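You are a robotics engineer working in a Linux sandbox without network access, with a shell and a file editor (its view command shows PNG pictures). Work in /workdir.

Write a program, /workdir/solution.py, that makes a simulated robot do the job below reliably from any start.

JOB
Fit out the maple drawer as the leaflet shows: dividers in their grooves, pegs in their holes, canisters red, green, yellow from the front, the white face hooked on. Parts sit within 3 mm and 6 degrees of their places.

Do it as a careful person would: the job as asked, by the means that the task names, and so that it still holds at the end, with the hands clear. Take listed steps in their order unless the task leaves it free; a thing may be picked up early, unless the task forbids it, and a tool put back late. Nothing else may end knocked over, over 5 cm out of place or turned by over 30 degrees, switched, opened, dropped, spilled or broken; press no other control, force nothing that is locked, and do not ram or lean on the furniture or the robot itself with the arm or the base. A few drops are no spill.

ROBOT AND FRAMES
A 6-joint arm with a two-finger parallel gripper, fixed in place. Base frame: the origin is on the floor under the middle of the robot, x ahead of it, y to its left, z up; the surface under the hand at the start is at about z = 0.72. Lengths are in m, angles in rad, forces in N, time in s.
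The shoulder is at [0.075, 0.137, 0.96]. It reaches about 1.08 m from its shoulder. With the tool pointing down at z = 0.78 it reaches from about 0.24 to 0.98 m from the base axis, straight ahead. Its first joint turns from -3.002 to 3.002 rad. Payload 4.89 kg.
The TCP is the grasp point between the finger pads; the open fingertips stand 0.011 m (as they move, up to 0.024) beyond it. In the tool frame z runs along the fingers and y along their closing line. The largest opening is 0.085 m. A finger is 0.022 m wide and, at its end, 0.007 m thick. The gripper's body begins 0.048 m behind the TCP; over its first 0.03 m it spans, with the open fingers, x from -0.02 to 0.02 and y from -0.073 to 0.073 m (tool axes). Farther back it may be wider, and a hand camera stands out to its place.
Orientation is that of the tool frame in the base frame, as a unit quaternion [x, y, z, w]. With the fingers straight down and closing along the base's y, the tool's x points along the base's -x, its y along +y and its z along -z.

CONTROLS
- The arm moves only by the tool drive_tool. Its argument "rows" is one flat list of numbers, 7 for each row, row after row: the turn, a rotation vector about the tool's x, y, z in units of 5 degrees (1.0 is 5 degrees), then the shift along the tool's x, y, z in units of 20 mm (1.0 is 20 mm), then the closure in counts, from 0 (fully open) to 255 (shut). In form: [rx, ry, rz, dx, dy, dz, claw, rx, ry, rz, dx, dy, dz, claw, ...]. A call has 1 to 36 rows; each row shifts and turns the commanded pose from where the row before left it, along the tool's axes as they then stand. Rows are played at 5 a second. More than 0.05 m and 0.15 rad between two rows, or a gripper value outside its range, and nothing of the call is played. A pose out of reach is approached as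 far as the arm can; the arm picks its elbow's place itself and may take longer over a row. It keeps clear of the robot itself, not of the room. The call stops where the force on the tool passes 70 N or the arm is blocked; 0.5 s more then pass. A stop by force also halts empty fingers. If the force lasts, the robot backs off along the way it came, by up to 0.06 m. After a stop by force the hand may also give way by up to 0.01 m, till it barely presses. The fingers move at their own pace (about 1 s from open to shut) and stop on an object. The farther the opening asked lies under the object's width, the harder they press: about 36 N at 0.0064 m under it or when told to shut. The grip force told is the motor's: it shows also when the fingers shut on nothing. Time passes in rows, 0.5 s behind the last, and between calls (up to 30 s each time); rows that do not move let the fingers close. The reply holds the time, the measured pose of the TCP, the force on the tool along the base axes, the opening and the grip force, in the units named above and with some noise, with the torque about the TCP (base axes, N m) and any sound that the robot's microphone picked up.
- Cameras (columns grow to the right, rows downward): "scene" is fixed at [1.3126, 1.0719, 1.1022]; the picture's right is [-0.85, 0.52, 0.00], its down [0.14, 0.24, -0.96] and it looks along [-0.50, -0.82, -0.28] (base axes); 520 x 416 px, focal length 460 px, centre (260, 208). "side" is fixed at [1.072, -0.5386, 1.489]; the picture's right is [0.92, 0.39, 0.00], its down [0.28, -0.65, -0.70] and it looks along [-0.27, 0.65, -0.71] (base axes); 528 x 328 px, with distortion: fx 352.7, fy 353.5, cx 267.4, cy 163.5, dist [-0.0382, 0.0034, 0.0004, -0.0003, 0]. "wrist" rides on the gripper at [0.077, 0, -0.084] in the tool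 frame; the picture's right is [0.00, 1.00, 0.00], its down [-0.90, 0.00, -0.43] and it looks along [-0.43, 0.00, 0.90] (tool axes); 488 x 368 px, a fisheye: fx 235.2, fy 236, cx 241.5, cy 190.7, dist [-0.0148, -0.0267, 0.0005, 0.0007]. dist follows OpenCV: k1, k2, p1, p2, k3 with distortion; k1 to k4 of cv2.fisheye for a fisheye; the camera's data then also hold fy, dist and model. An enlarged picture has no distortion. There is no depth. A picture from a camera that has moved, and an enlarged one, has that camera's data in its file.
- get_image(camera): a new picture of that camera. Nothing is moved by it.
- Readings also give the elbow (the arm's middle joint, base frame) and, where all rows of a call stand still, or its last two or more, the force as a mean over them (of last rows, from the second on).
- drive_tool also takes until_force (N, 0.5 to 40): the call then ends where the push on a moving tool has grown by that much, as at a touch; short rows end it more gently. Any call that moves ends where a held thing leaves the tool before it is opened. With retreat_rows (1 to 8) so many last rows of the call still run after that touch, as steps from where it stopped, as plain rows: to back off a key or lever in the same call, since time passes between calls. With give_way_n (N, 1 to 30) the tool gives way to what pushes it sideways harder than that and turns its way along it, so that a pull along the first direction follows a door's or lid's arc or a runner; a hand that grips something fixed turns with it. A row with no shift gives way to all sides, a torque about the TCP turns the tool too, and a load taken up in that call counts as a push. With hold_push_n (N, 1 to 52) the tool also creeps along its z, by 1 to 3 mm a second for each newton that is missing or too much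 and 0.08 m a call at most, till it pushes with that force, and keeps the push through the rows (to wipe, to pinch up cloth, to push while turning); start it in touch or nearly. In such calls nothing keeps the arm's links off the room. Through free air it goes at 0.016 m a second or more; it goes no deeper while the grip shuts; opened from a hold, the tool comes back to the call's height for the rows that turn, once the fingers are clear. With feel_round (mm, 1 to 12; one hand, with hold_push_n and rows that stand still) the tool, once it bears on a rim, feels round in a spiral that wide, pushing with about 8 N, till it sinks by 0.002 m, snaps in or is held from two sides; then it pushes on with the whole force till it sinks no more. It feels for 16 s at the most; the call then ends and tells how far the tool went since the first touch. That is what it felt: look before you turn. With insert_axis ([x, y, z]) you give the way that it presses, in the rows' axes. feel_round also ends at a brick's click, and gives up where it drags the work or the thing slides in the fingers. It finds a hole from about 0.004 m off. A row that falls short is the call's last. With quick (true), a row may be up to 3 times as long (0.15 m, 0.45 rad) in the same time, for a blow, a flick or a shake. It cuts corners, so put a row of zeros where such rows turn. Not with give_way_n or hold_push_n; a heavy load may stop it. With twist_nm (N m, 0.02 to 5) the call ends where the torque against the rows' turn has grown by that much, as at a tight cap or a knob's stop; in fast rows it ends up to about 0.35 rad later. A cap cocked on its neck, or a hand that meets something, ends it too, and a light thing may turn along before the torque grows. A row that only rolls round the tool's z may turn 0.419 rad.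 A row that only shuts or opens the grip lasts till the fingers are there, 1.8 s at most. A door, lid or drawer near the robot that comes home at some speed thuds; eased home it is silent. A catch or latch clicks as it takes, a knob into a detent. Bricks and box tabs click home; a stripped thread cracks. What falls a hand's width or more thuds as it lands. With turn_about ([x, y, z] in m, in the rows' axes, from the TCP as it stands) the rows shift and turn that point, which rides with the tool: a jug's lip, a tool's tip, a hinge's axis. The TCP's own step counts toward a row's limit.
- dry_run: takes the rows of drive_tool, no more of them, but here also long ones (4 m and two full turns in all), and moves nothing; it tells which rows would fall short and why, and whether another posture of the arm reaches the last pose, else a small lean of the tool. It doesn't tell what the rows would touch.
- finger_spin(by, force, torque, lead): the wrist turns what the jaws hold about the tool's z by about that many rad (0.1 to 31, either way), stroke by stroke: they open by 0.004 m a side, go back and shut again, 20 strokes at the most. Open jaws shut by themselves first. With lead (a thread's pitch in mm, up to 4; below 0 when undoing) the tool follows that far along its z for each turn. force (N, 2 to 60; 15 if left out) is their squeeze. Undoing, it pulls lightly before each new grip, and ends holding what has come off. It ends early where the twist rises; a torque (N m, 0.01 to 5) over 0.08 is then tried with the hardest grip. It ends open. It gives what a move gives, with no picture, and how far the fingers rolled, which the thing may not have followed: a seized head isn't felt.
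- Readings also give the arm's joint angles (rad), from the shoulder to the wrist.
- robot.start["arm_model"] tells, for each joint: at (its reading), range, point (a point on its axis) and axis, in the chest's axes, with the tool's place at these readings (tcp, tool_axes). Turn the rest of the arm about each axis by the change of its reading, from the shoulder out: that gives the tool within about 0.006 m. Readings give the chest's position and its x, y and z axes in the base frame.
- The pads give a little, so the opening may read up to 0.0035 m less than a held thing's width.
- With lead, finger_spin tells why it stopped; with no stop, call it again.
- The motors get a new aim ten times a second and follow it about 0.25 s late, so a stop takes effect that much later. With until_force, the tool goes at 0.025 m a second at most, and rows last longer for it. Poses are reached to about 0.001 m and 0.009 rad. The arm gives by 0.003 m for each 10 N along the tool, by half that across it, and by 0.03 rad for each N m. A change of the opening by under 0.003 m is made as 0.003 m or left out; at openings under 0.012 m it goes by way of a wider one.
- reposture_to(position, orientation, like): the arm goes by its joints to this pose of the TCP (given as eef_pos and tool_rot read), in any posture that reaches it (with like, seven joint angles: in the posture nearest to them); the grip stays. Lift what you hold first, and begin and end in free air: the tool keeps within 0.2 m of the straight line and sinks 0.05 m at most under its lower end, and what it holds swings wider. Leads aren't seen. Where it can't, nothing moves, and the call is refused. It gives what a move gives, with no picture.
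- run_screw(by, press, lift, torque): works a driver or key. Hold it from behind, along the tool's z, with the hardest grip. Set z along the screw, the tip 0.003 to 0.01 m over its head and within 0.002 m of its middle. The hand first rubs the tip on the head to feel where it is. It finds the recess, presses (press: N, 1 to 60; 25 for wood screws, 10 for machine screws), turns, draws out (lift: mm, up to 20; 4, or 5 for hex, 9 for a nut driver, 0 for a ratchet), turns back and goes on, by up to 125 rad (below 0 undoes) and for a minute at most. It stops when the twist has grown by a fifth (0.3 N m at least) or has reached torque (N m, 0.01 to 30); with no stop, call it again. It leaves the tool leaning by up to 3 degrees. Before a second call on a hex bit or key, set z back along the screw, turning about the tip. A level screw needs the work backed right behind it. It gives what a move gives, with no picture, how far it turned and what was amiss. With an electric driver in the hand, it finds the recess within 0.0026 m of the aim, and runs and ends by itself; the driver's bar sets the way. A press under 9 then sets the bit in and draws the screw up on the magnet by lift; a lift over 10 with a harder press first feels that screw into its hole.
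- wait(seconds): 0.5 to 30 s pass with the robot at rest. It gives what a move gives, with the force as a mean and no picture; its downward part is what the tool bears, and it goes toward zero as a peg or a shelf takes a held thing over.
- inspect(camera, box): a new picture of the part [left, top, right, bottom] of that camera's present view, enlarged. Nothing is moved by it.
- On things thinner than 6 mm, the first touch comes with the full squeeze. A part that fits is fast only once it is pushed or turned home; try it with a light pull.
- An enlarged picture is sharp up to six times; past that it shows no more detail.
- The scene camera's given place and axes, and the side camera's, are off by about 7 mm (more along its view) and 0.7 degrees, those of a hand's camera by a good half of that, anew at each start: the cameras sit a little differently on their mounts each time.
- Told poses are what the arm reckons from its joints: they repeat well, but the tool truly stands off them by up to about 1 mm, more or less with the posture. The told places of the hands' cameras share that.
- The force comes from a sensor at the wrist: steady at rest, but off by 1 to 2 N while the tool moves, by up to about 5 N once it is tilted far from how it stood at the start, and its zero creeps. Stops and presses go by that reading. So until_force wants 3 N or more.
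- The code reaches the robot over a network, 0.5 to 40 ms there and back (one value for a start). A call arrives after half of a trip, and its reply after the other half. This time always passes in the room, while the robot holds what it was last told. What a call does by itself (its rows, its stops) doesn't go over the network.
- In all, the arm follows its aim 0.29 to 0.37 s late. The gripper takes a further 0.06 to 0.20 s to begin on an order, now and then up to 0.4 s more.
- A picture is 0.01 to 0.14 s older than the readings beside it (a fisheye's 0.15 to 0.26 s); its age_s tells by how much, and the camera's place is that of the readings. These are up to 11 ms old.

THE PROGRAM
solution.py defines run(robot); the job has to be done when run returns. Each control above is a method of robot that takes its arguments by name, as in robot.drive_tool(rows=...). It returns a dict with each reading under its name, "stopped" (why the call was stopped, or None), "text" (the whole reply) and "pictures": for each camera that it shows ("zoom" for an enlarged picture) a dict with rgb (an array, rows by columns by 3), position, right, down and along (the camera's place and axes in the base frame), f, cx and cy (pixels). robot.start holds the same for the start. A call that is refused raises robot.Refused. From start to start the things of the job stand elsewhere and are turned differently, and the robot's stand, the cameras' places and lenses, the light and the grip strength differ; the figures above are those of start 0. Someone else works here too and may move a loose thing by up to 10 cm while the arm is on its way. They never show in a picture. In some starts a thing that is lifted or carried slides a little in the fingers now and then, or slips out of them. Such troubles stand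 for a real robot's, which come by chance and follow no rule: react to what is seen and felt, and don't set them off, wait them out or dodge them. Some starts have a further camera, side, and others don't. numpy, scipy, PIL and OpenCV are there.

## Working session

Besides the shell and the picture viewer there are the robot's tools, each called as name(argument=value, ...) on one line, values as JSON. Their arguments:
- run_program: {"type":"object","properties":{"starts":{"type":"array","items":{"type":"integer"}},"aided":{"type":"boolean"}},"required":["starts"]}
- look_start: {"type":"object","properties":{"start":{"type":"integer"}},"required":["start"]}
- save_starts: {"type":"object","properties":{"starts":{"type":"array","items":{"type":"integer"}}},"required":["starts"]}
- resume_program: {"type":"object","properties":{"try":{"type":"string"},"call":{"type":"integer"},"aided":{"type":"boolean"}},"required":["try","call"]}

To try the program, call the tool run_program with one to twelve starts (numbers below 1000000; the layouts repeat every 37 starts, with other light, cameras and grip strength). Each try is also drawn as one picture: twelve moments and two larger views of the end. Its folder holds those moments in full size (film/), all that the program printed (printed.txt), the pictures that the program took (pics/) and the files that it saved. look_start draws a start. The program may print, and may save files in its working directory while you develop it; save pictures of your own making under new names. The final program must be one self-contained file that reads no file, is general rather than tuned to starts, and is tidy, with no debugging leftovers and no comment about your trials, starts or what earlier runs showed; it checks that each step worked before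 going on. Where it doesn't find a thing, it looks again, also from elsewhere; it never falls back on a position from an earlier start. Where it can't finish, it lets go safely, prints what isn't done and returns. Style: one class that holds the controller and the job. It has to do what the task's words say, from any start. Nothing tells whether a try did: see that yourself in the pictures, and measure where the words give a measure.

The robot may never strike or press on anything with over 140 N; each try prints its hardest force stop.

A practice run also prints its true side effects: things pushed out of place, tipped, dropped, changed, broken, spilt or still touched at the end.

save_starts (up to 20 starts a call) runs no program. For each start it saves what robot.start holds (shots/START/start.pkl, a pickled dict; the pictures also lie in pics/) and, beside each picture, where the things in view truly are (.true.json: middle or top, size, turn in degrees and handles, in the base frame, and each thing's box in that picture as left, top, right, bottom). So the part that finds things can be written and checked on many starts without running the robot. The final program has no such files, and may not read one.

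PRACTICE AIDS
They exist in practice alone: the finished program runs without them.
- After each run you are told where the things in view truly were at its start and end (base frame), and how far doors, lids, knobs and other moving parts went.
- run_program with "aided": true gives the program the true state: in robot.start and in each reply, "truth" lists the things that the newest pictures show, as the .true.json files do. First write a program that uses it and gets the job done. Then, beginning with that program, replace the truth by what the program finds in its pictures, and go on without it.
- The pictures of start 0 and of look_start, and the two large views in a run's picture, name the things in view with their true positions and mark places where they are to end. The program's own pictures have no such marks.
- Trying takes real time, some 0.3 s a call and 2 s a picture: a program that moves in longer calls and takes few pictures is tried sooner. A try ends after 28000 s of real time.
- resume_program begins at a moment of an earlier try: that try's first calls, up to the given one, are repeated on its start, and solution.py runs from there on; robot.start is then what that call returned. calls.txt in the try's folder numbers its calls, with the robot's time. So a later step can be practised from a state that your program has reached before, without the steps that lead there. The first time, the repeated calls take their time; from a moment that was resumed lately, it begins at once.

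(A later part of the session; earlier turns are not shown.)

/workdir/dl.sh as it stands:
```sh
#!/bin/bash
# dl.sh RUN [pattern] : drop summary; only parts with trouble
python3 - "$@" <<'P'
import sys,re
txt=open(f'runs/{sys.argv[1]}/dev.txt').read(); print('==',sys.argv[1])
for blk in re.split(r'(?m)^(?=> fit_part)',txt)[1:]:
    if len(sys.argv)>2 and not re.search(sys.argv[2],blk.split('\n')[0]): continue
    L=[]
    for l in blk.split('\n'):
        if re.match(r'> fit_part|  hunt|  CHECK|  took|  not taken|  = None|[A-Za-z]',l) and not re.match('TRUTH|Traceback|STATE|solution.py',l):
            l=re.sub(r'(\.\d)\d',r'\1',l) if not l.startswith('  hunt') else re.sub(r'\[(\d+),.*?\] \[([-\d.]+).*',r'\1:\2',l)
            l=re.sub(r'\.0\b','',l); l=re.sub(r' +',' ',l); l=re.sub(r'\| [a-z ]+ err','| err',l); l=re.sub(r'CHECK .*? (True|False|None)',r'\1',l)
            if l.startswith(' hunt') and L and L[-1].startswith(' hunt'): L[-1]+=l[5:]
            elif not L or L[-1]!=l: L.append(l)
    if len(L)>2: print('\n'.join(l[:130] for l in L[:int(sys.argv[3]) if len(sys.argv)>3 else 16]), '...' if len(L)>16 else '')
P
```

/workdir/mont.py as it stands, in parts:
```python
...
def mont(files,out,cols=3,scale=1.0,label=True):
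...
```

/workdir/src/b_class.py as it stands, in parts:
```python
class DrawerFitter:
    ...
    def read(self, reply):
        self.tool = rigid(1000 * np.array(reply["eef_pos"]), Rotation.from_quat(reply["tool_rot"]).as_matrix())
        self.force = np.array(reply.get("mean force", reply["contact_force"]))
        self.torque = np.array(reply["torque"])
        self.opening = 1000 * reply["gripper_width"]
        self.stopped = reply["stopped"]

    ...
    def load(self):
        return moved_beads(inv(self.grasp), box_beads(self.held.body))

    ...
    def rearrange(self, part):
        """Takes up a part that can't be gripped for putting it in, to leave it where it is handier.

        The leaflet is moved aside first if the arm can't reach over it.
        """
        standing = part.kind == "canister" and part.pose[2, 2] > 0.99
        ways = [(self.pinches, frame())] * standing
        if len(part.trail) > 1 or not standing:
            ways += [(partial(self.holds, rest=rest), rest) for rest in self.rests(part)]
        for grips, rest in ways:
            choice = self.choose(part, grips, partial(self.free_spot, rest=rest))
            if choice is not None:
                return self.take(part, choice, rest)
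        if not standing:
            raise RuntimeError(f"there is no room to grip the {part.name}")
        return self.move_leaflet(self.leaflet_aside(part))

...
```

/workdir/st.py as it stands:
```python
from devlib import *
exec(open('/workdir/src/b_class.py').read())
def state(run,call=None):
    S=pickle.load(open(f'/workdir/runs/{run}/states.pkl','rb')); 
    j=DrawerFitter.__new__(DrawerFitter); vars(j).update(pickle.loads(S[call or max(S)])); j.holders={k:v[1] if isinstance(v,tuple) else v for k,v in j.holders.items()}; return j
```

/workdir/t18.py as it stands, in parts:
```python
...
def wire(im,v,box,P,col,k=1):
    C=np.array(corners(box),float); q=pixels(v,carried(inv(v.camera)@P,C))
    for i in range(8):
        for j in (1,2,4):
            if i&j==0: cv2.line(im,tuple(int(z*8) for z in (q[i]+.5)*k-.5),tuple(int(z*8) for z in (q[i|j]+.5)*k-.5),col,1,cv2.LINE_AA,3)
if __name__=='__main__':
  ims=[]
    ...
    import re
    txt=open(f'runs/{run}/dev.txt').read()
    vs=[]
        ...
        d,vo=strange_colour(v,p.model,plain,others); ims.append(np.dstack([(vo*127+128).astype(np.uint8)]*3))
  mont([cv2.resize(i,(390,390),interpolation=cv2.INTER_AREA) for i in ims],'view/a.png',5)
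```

```bash
cd /workdir && ./dl.sh 023_start5 . 8; ./dl.sh 023_start7 . 12; ./dl.sh 023_start12 . 10; ./dl.sh 023_start17 . 12
```

```text
== 023_start5
> fit_part long notched divider t31
 took cost 0 open 20 slant 0 grip (0 0 41|0 0 0) rest ()
long notched divider: DROPPED
 hunt 32:0.24 40:0.09
 True rel [ 1. -155. 100.] tilt 0 | err [-0. 0.3 -0.4] tilt 0
 took cost 0 open 20 slant 0 grip (0 0 41|0 0 0) rest () 
> fit_part first plain divider t110
 took cost 0 open 20 slant 0 grip (0 0 41|0 0 0) rest ()
first plain divider: DROPPED
 hunt 81:0.36 89:0.32
 True rel [ -19. -110. 68.] tilt 23 | err [-0. 0.6 -0.6] tilt 23
 took cost 8 open 20 slant 23 grip (0 0 41|0 0 0) rest () 
> fit_part back short divider t221
 took cost 3 open 20 slant 0 grip (-22 0 41|0 0 0) rest ()
back short divider: DROPPED
 hunt 145:0.54 153:0.52
 True rel [ 73. -376. 28.] tilt 0 | err [-1. -0.5 -0.7] tilt 0
 took cost 3 open 20 slant 0 grip (-22 0 41|0 0 0) rest () 
> fit_part peg 3 t377
 took cost 0 open 32 slant 0 grip (0 0 63|0 0 0) rest ()
peg 3: DROPPED
 hunt 247:0.18 255:0.12
 True rel [ -52. -112. 15.] tilt 92 | err [13. 10. -1.] tilt 90
peg 3: there is no room to grip the peg 3
FAILED peg 3 
> fit_part red canister t515
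 took cost 0 open 72 slant 0 grip (0 0 68.5|0 0 0) rest ()
red canister: DROPPED
 hunt 322:0.28 330:0.52
 True rel [-45. 201. 34.] tilt 85 | err [-0.7 0.5 -1.1] tilt 84
TypeError: can't multiply sequence by non-int of type 'numpy.bool' 
== 023_start7
> fit_part first plain divider t61
 took cost 0 open 20 slant 0 grip (0 0 41|0 0 0) rest ()
first plain divider: DROPPED
 hunt 53:0.05 61:0.11
 True rel [ -1. -154. 100.] tilt 0 | err [ 1.3 -0.3 -0.4] tilt 0
 took cost 0 open 20 slant 0 grip (0 0 41|0 0 0) rest () 
> fit_part second plain divider t144
 took cost 0 open 20 slant 0 grip (0 0 41|0 0 0) rest ()
second plain divider: DROPPED
 hunt 97:1.41 105:1.5
 True rel [ 42. -280. 24.] tilt 90 | err [ 0.8 -0.8 -0.7] tilt 90
 took cost 2 open 59 slant 0 grip (0 13.4 22.5|-180 0 90) rest (0 22.5 4|0 0 90)
 None rel [ 0. -156. 82.] tilt 90 | err [-1.8 0.6 -0.8] tilt 90
 took cost 47 open 43 slant 62 grip (0 -16.9 48.2|0 0 28) rest () 
> fit_part back short divider t258
 took cost 3 open 20 slant 0 grip (-22 0 41|0 0 0) rest ()
back short divider: DROPPED
 hunt 159:1.3 167:1.17
 True rel [-108. -201. 12.] tilt 65 | err [ 0.8 -0.5 -0.3] tilt 67
back short divider: there is no room to grip the back short divider
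FAILED back short divider 
> fit_part peg 2 t437
 took cost 0 open 32 slant 0 grip (0 0 63|0 0 0) rest ()
peg 2: DROPPED
 hunt 260:0.59 268:0.44
 True rel [ -42. -137. 15.] tilt 88 | err [ 0.1 -0.2 -1.3] tilt 90
peg 2: there is no room to grip the peg 2
FAILED peg 2 
> fit_part peg 4 t531
 = None q0.1 (-3.9 -0.3 -0|0 -0 -0)
 not taken cost 0 open 32 slant 0 grip (0 0 63|0 0 0) rest ()
 = None q0.1 (-2.9 -0.6 0|-0 0 -0)
 not taken cost 0 open 32 slant 0 grip (0 0 63|0 0 0) rest ()
 hunt 300:0.51 308:0.47
 True rel [-141. -236. 40.] tilt 18 | err [ 0.7 -0.6 -0.6] tilt 18
 took cost 7 open 30 slant 3 grip (-3.8 0 49.7|0 15 0) rest (0 0 0|0 0 0)
 None rel [-202. -137. 34.] tilt 0 | err [-0.6 -0.5 0. ] tilt 0
 took cost 3 open 32 slant 0 grip (0 0 63|0 0 0) rest ()
peg 4: DROPPED
 hunt 334:0.26 342:0.23 ...
> fit_part red canister t765
 took cost 1 open 72 slant 0 grip (0 0 68.5|0 0 0) rest ()
red canister: DROPPED
 hunt 438:0.24 446:0.52
 True rel [ 46. 431. 33.] tilt 90 | err [ 0.6 -0.5 -0. ] tilt 90
 took cost 67 open 72 slant 60 grip (-6 0 74.5|0 -30 0) rest () 
> fit_part green canister t848
 took cost 0 open 72 slant 0 grip (0 0 68.5|0 0 0) rest ()
green canister: DROPPED
 hunt 479:0.08 487:0.58
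 True rel [-268. 461. 26.] tilt 90 | err [ 0.5 0.1 -0.9] tilt 90
TypeError: can't multiply sequence by non-int of type 'numpy.bool' 
== 023_start12
> fit_part first plain divider t59
 took cost 0 open 20 slant 0 grip (0 0 41|0 0 0) rest ()
first plain divider: DROPPED
 hunt 50:0 58:0.11 66:0.1
 True rel [ 1. -156. 100.] tilt 0 | err [-1. -0. -0.4] tilt 0
 took cost 0 open 20 slant 0 grip (0 0 41|0 0 0) rest () 
> fit_part back short divider t180
 took cost 3 open 20 slant 0 grip (-22 0 41|0 0 0) rest ()
back short divider: DROPPED
 hunt 122:0.56 130:0.48
 True rel [ -25. -318. 39.] tilt 18 | err [-0.6 -0.4 -0.9] tilt 18
 took cost 9 open 20 slant 18 grip (-22 0 41|0 0 0) rest () 
> fit_part front short divider t259
 took cost 3 open 20 slant 0 grip (-22 0 41|0 0 0) rest ()
front short divider: DROPPED
 hunt 168:0.54 176:0.49
 True rel [ 25. -378. 28.] tilt 1 | err [-0.5 -0.3 -0.3] tilt 0
 took cost 3 open 20 slant 1 grip (-22 0 41|0 0 0) rest () 
> fit_part peg 1 t344
 took cost 0 open 32 slant 0 grip (0 0 63|0 0 0) rest ()
peg 1: DROPPED
 hunt 216:0.45 224:0.33
 True rel [ 8. -135. 35.] tilt 134 | err [ 0.2 -0.7 -0.4] tilt 134
peg 1: there is no room to grip the peg 1
FAILED peg 1 
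> fit_part peg 5 t480
 took cost 0 open 32 slant 0 grip (0 0 63|0 0 0) rest ()
peg 5: DROPPED
 hunt 291:0.61 299:0.39
 True rel [-118. -341. 39.] tilt 0 | err [-1.4 -0.3 -0.5] tilt 0
 took cost 0 open 32 slant 0 grip (0 0 63|0 0 0) rest () 
> fit_part red canister t565
red canister: the red canister slipped out of the fingers
 hunt 348:0.76 356:0.68
 True rel [-11. 387. 35.] tilt 0 | err [-1.6 -0.3 0.6] tilt 0
 took cost 0 open 72 slant 0 grip (0 0 68.5|0 0 0) rest ()
red canister: DROPPED
 hunt 372:0.14 380:0.74
 True rel [-13. 445. 26.] tilt 89 | err [-0.8 -0.5 -0.5] tilt 90
TypeError: can't multiply sequence by non-int of type 'numpy.bool' 
== 023_start17
> fit_part first plain divider t60
 took cost 0 open 20 slant 0 grip (0 0 41|0 0 0) rest ()
first plain divider: DROPPED
 hunt 50:0.11 58:0.06
 True rel [ 1. -157. 99.] tilt 3 | err [ 0.5 -1.3 -0.8] tilt 0
 took cost 1 open 20 slant 3 grip (0 0 41|0 0 0) rest () 
> fit_part back short divider t181
 took cost 3 open 20 slant 0 grip (-22 0 41|0 0 0) rest ()
back short divider: DROPPED
 hunt 126:1.28 134:1.35
 True rel [ 38. -302. 23.] tilt 90 | err [-0.1 -0.5 -0.3] tilt 90
 took cost 11 open 59 slant 2 grip (-17.2 18.1 22.5|15 -0 -90) rest (0 22.5 4|0 0 90)
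 None rel [ -0. -156. 82.] tilt 90 | err [-1. -0.8 0. ] tilt 90
 took cost 49 open 43 slant 62 grip (-22 16.9 48.2|0 0 -28) rest () 
> fit_part front short divider t290
 took cost 3 open 20 slant 0 grip (-22 0 41|0 0 0) rest ()
front short divider: DROPPED
 hunt 190:0.54 198:0.42
 True rel [ 79. -387. 27.] tilt 1 | err [ 0.3 -0.1 -1.2] tilt 0
 took cost 3 open 20 slant 1 grip (-22 0 41|0 0 0) rest () 
> fit_part peg 1 t375
 took cost 0 open 32 slant 0 grip (0 0 63|0 0 0) rest ()
peg 1: DROPPED
 hunt 238:0.96 246:0.8
 True rel [ -74. -258. 7.] tilt 91 | err [ 0. -0.8 -0.7] tilt 90
 took cost 44 open 30 slant 31 grip (21.6 -0 44.6|180 -60 0) rest (0 0 0|0 0 0)
 None rel [-379. 282. 33.] tilt 0 | err [-2.8 -1.8 0. ] tilt 0
peg 1: there is no clear way for the arm
FAILED peg 1 
> fit_part peg 2 t444
 took cost 0 open 32 slant 0 grip (0 0 63|0 0 0) rest ()
peg 2: DROPPED
 hunt 272:0.37 280:0.42
 True rel [ -1. -53. 15.] tilt 89 | err [-1. -1.1 -1.2] tilt 90
peg 2: there is no room to grip the peg 2
FAILED peg 2 
> fit_part peg 3 t492
peg 3: DROPPED
 hunt 295:0.58 303:0.46
 True rel [-177. -385. 37.] tilt 0 | err [ 0.4 0.1 -1.6] tilt 0
 took cost 0 open 32 slant 0 grip (0 0 63|0 0 0) rest () 
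> fit_part peg 6 t627
 took cost 0 open 32 slant 0 grip (0 0 63|0 0 0) rest ()
peg 6: DROPPED
 hunt 370:0.63 378:0.58
 True rel [-131. -395. 37.] tilt 0 | err [-0.1 -0.6 -1.8] tilt 0
 took cost 0 open 32 slant 0 grip (0 0 63|0 0 0) rest () 
> fit_part red canister t693
 took cost 2 open 72 slant 0 grip (0 0 68.5|0 0 0) rest ()
red canister: DROPPED
 hunt 411:0.75 419:0.74
 True rel [ 7. 376. 34.] tilt 1 | err [ 0.1 -0.8 -0.5] tilt 0
 took cost 2 open 72 slant 1 grip (0 0 68.5|0 0 0) rest () 
> fit_part green canister t762
 took cost 0 open 72 slant 0 grip (0 0 68.5|0 0 0) rest ()
green canister: DROPPED
 hunt 451:0.57 459:0.59
 True rel [-223. 385. 33.] tilt 0 | err [-0.1 -1. -0.9] tilt 0
 took cost 0 open 72 slant 0 grip (0 0 68.5|0 0 0) rest () 
> fit_part yellow canister t834
 took cost 27 open 72 slant 20 grip (-4.1 0 72.5|0 -20 0) rest ()
yellow canister: DROPPED
 hunt 491:0 499:0.04 507:-0
 False rel [57. 97. 63.] tilt 176 | err [ 3.9 -8.2 8.5] tilt 180
 hunt 515:0 523:0 531:-0 539:0
yellow canister: the yellow canister was not found
 hunt 548:0 556:0.03 564:-0.01
 False rel [51. 95. 57.] tilt 15 | err [ -1.6 -10.5 2.8] tilt 180
 hunt 572:-0 580:-0.05 588:-0 596:0.01
yellow canister: the yellow canister was not found
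 hunt 605:0 613:0.02 621:0 ...
> fit_part white face t1540
 took cost 0 open 40 slant 0 grip (0 0 90|0 0 0) rest ()
white face: DROPPED
 hunt 832:0.28 840:0.32
 True rel [-42. 211. 51.] tilt 0 | err [ 0. -5.7 -0.5] tilt 0
 took cost 0 open 40 slant 0 grip (0 0 90|0 0 0) rest ()
 hunt 901:0.13 909:0.33
 True rel [121. -9. 53.] tilt 1 | err [-4.2 -0.7 -0.7] tilt 1
 took cost 9 open 32 slant 1 grip (0 -0 95.6|180 0 0) rest (0 0 0|0 0 0)
 None rel [-173. -10. 45.] tilt 0 | err [-2.9 -2.4 0. ] tilt 0
 took cost 5 open 40 slant 0 grip (0 0 90|0 0 0) rest () 
```

```bash
cd /workdir && sed -i 's/ways = \[(self.pinches, frame())\] \* standing/ways = [(self.pinches, frame())] if standing else []/' src/b_class.py && cat > t21.py <<'E'
"""t21.py RUN:n ... : pictures of hunts with the found box"""
from st import *
from ov import loadrun
from t18 import wire
import functools
loadrun=functools.lru_cache(None)(loadrun)
def case(arg):
    run,n=arg.split(':'); run=run if '_' in run else '023_start'+run; n=int(n)
    LOG,PICS,view=loadrun(run); S=pickle.load(open(f'runs/{run}/states.pkl','rb'))
    e=[e for e in LOG if e['kind']=='hunt' and e['views'][0]['n']==n][0]
    k=max(k for k in S if k<n); j=state(run,k)
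    import re
    name=re.findall(r'> find_strayed (.*) t\d+',open(f'runs/{run}/dev.txt').read().split('STATE %d\n'%k)[-1])[0]
    return j,[p for p in j.parts if p.name==name][0],e,[view(d) for d in e['views']]
if __name__=='__main__':
  ims=[]
  for arg in sys.argv[1:]:
    j,p,e,vs=case(arg)
    for v in (vs[1],vs[2],vs[0])[:3 if len(sys.argv)<8 else 2]:
        im=(255*(v.image/255)**.7).astype(np.uint8)[:,:,::-1].copy(); wire(im,v,p.body,e['out'],(0,255,0))
        cv2.putText(im,arg,(3,20),0,.7,(0,255,255),2); ims.append(cv2.resize(im,(320,320),interpolation=cv2.INTER_AREA))
  mont(ims,'view/a.png',6)
E
python3 t21.py 1:125 1:149 1:222 1:246 1:338 2:104 5:255 7:167 7:268 12:224 17:280 17:507
```

```text
(no output)
```

View /workdir/view/a.png

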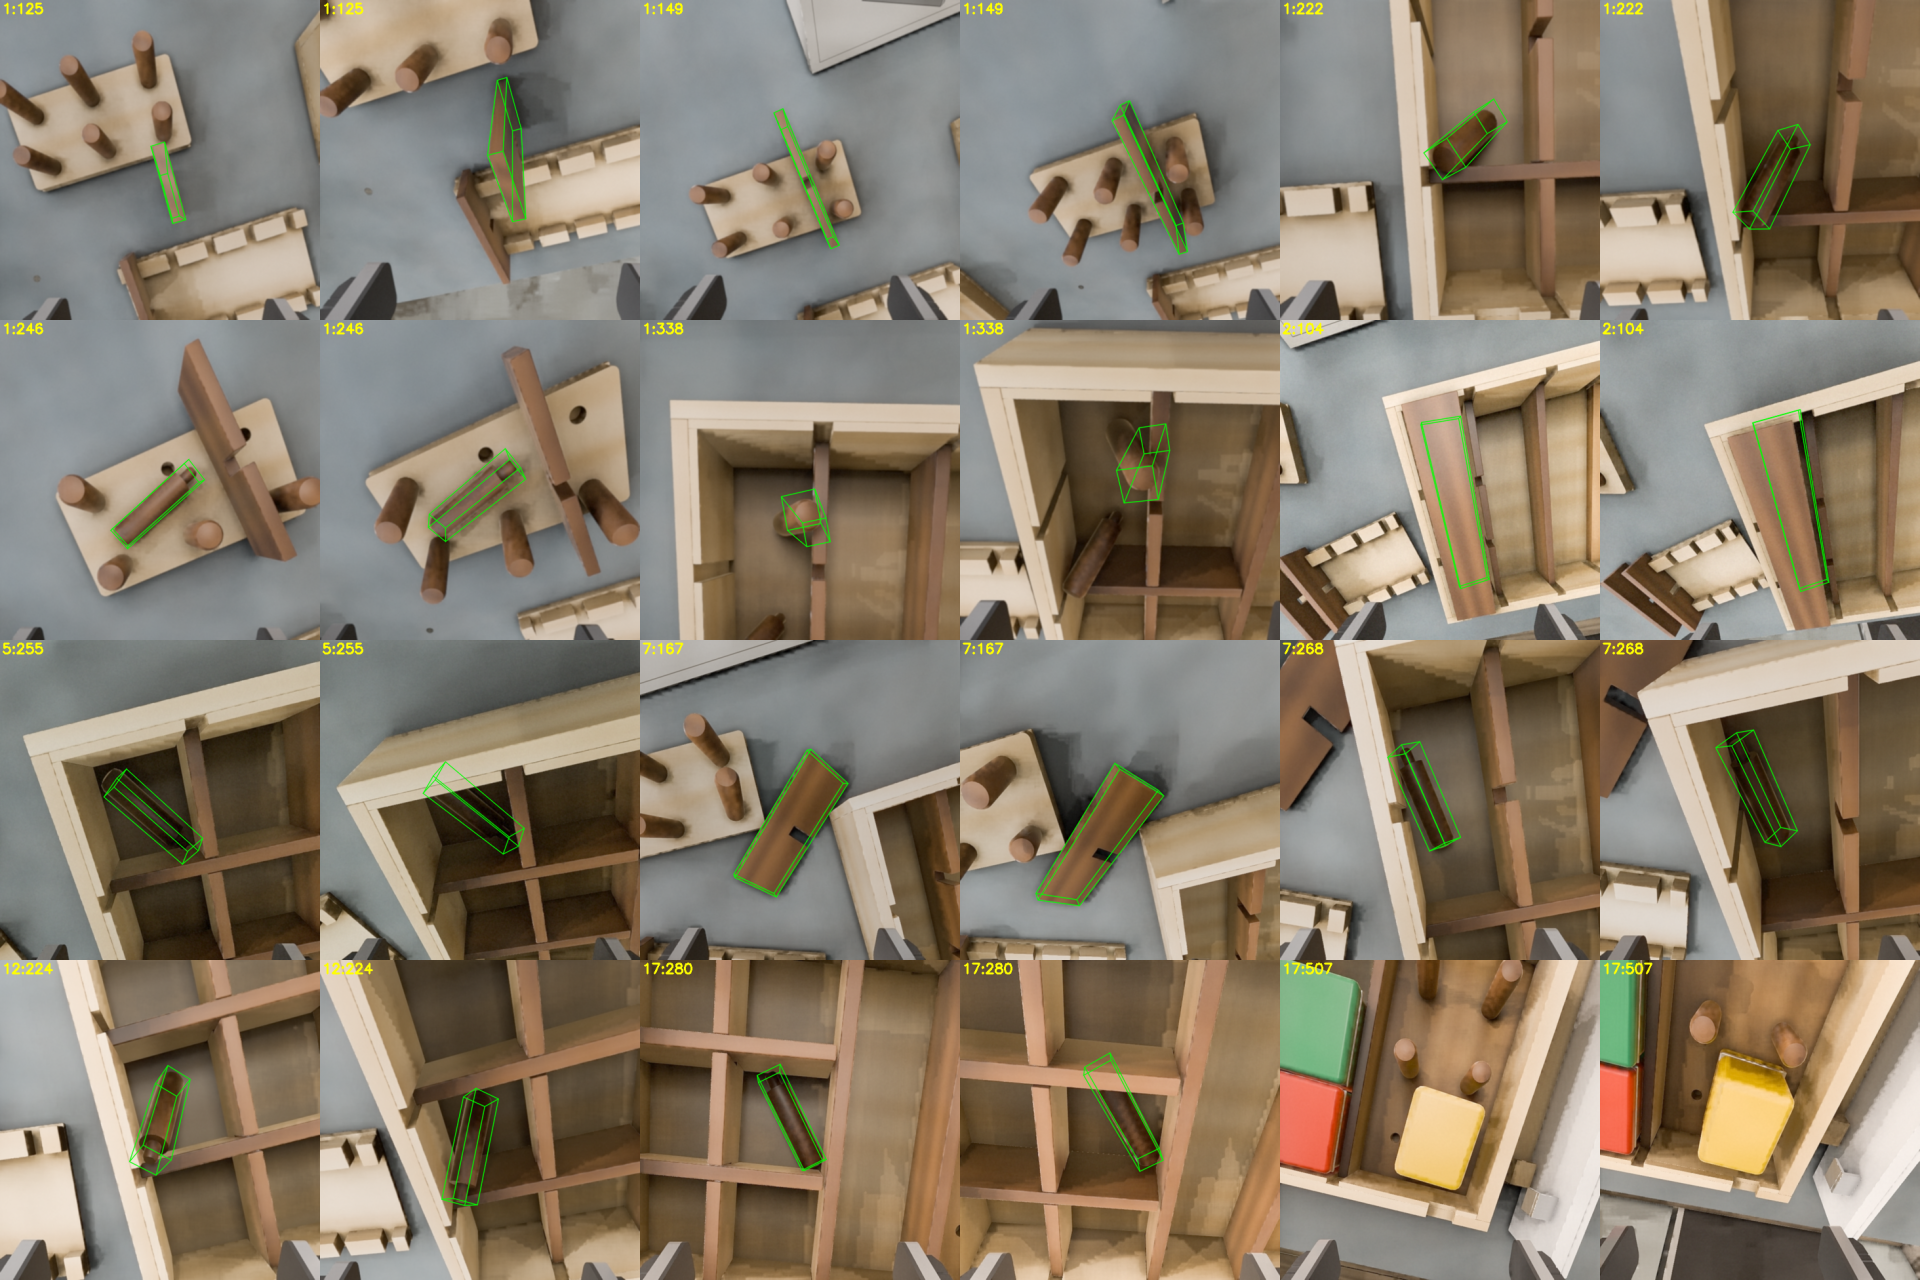

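```bash
cd /workdir && python3 - <<'E'
import glob,re
for f in sorted(glob.glob('runs/0[12]*/dev.txt')+glob.glob('runs/0[01]*/printed.txt')):
    L=open(f).read().split('\n')
    for i,l in enumerate(L):
        if 'slipped out' in l and not l.startswith(' ') and 'raise' not in l:
            k=max([n for n in range(i) if L[n].startswith('> take')] or [0])
            if not k: continue
            calls=[x for x in L[k:i] if x.startswith('  #')]
            steps=[x[2:].split()[0] for x in L[k:i] if x.startswith('> ')]
            g=max(n for n,c in enumerate(calls) if ' 1r ' in c) if any(' 1r ' in c for c in calls) else 0
            print(f.split('/')[1],l.split(':')[0],steps,[re.sub(r' F .*? w\d+\.\d','',re.sub(r'  #\d+ ','',c))[:62] for c in calls[g:][:1]+calls[g+1:][-1:]],len(calls)-g-1)
E
```

```text
018_start11 peg 5 ['take', 'check_place', 'put_in'] ['t275.8 1r [ 717.1 -202.3  787.7] ', 't280.0 13r [803.4 144.2 875.4] stopped in row 11: the held thi'] 2
019_start12 peg 3 ['take', 'check_place'] ['t264.3 1r [ 606.8 -322.7  787.5] ', 't265.9 4r [ 606.8 -322.6  823. ] stopped in row 4: the held th'] 1
020_start14 white face ['take', 'check_place', 'put_in', 'level'] ['t554.9 1r [821.3 409.4 816.5] ', 't557.9 17r [825.  373.7 907.2] stopped in row 4: the held thin'] 2
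020_start15 red canister ['take', 'check_place', 'put_in'] ['t319.4 1r [759.3 596.8 790.3] ', 't322.4 16r [768.2 539.1 899.7] stopped in row 5: the held thin'] 2
020_start19 peg 5 ['take', 'check_place', 'put_in'] ['t282.4 1r [ 739.7 -207.3  788.4] ', 't285.4 13r [ 753.3 -132.6  877.8] stopped in row 4: the held t'] 2
021_start13 first plain divider ['take', 'check_place'] ['t86.5 1r [886.7  19.4 771.1] ', 't87.9 4r [886.7  19.3 805.6] stopped in row 4: the held thing '] 1
021_start22 back short divider ['take', 'check_place', 'put_in', 'level'] ['t125.7 1r [ 877.1 -181.3  766.8] ', 't130.8 20r [720.8  56.2 915.3] stopped in row 16: the held thi'] 2
021_start25 second plain divider ['take', 'check_place', 'put_in', 'level'] ['t92.8 1r [ 820.6 -225.8  766.7] ', 't96.0 8r [766.5 -30.1 862.7] stopped in row 6: the held thing '] 2
021_start28 long notched divider ['take', 'check_place'] ['t40.0 1r [ 860.5 -131.6  765.1] ', 't41.4 4r [ 860.2 -131.7  800.4] stopped in row 4: the held thi'] 1
023_start1 back short divider ['take', 'check_place', 'set_down'] ['t224.2 1r [733.9 -86.  794.1] ', 't228.7 24r [ 684.7 -112.7  971.9] stopped in row 8: the held t'] 2
023_start12 red canister ['take', 'check_place'] ['t573.4 1r [752.4 472.1 788.2] ', 't575.2 4r [752.6 471.9 812.4] stopped in row 4: the held thing'] 1
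```

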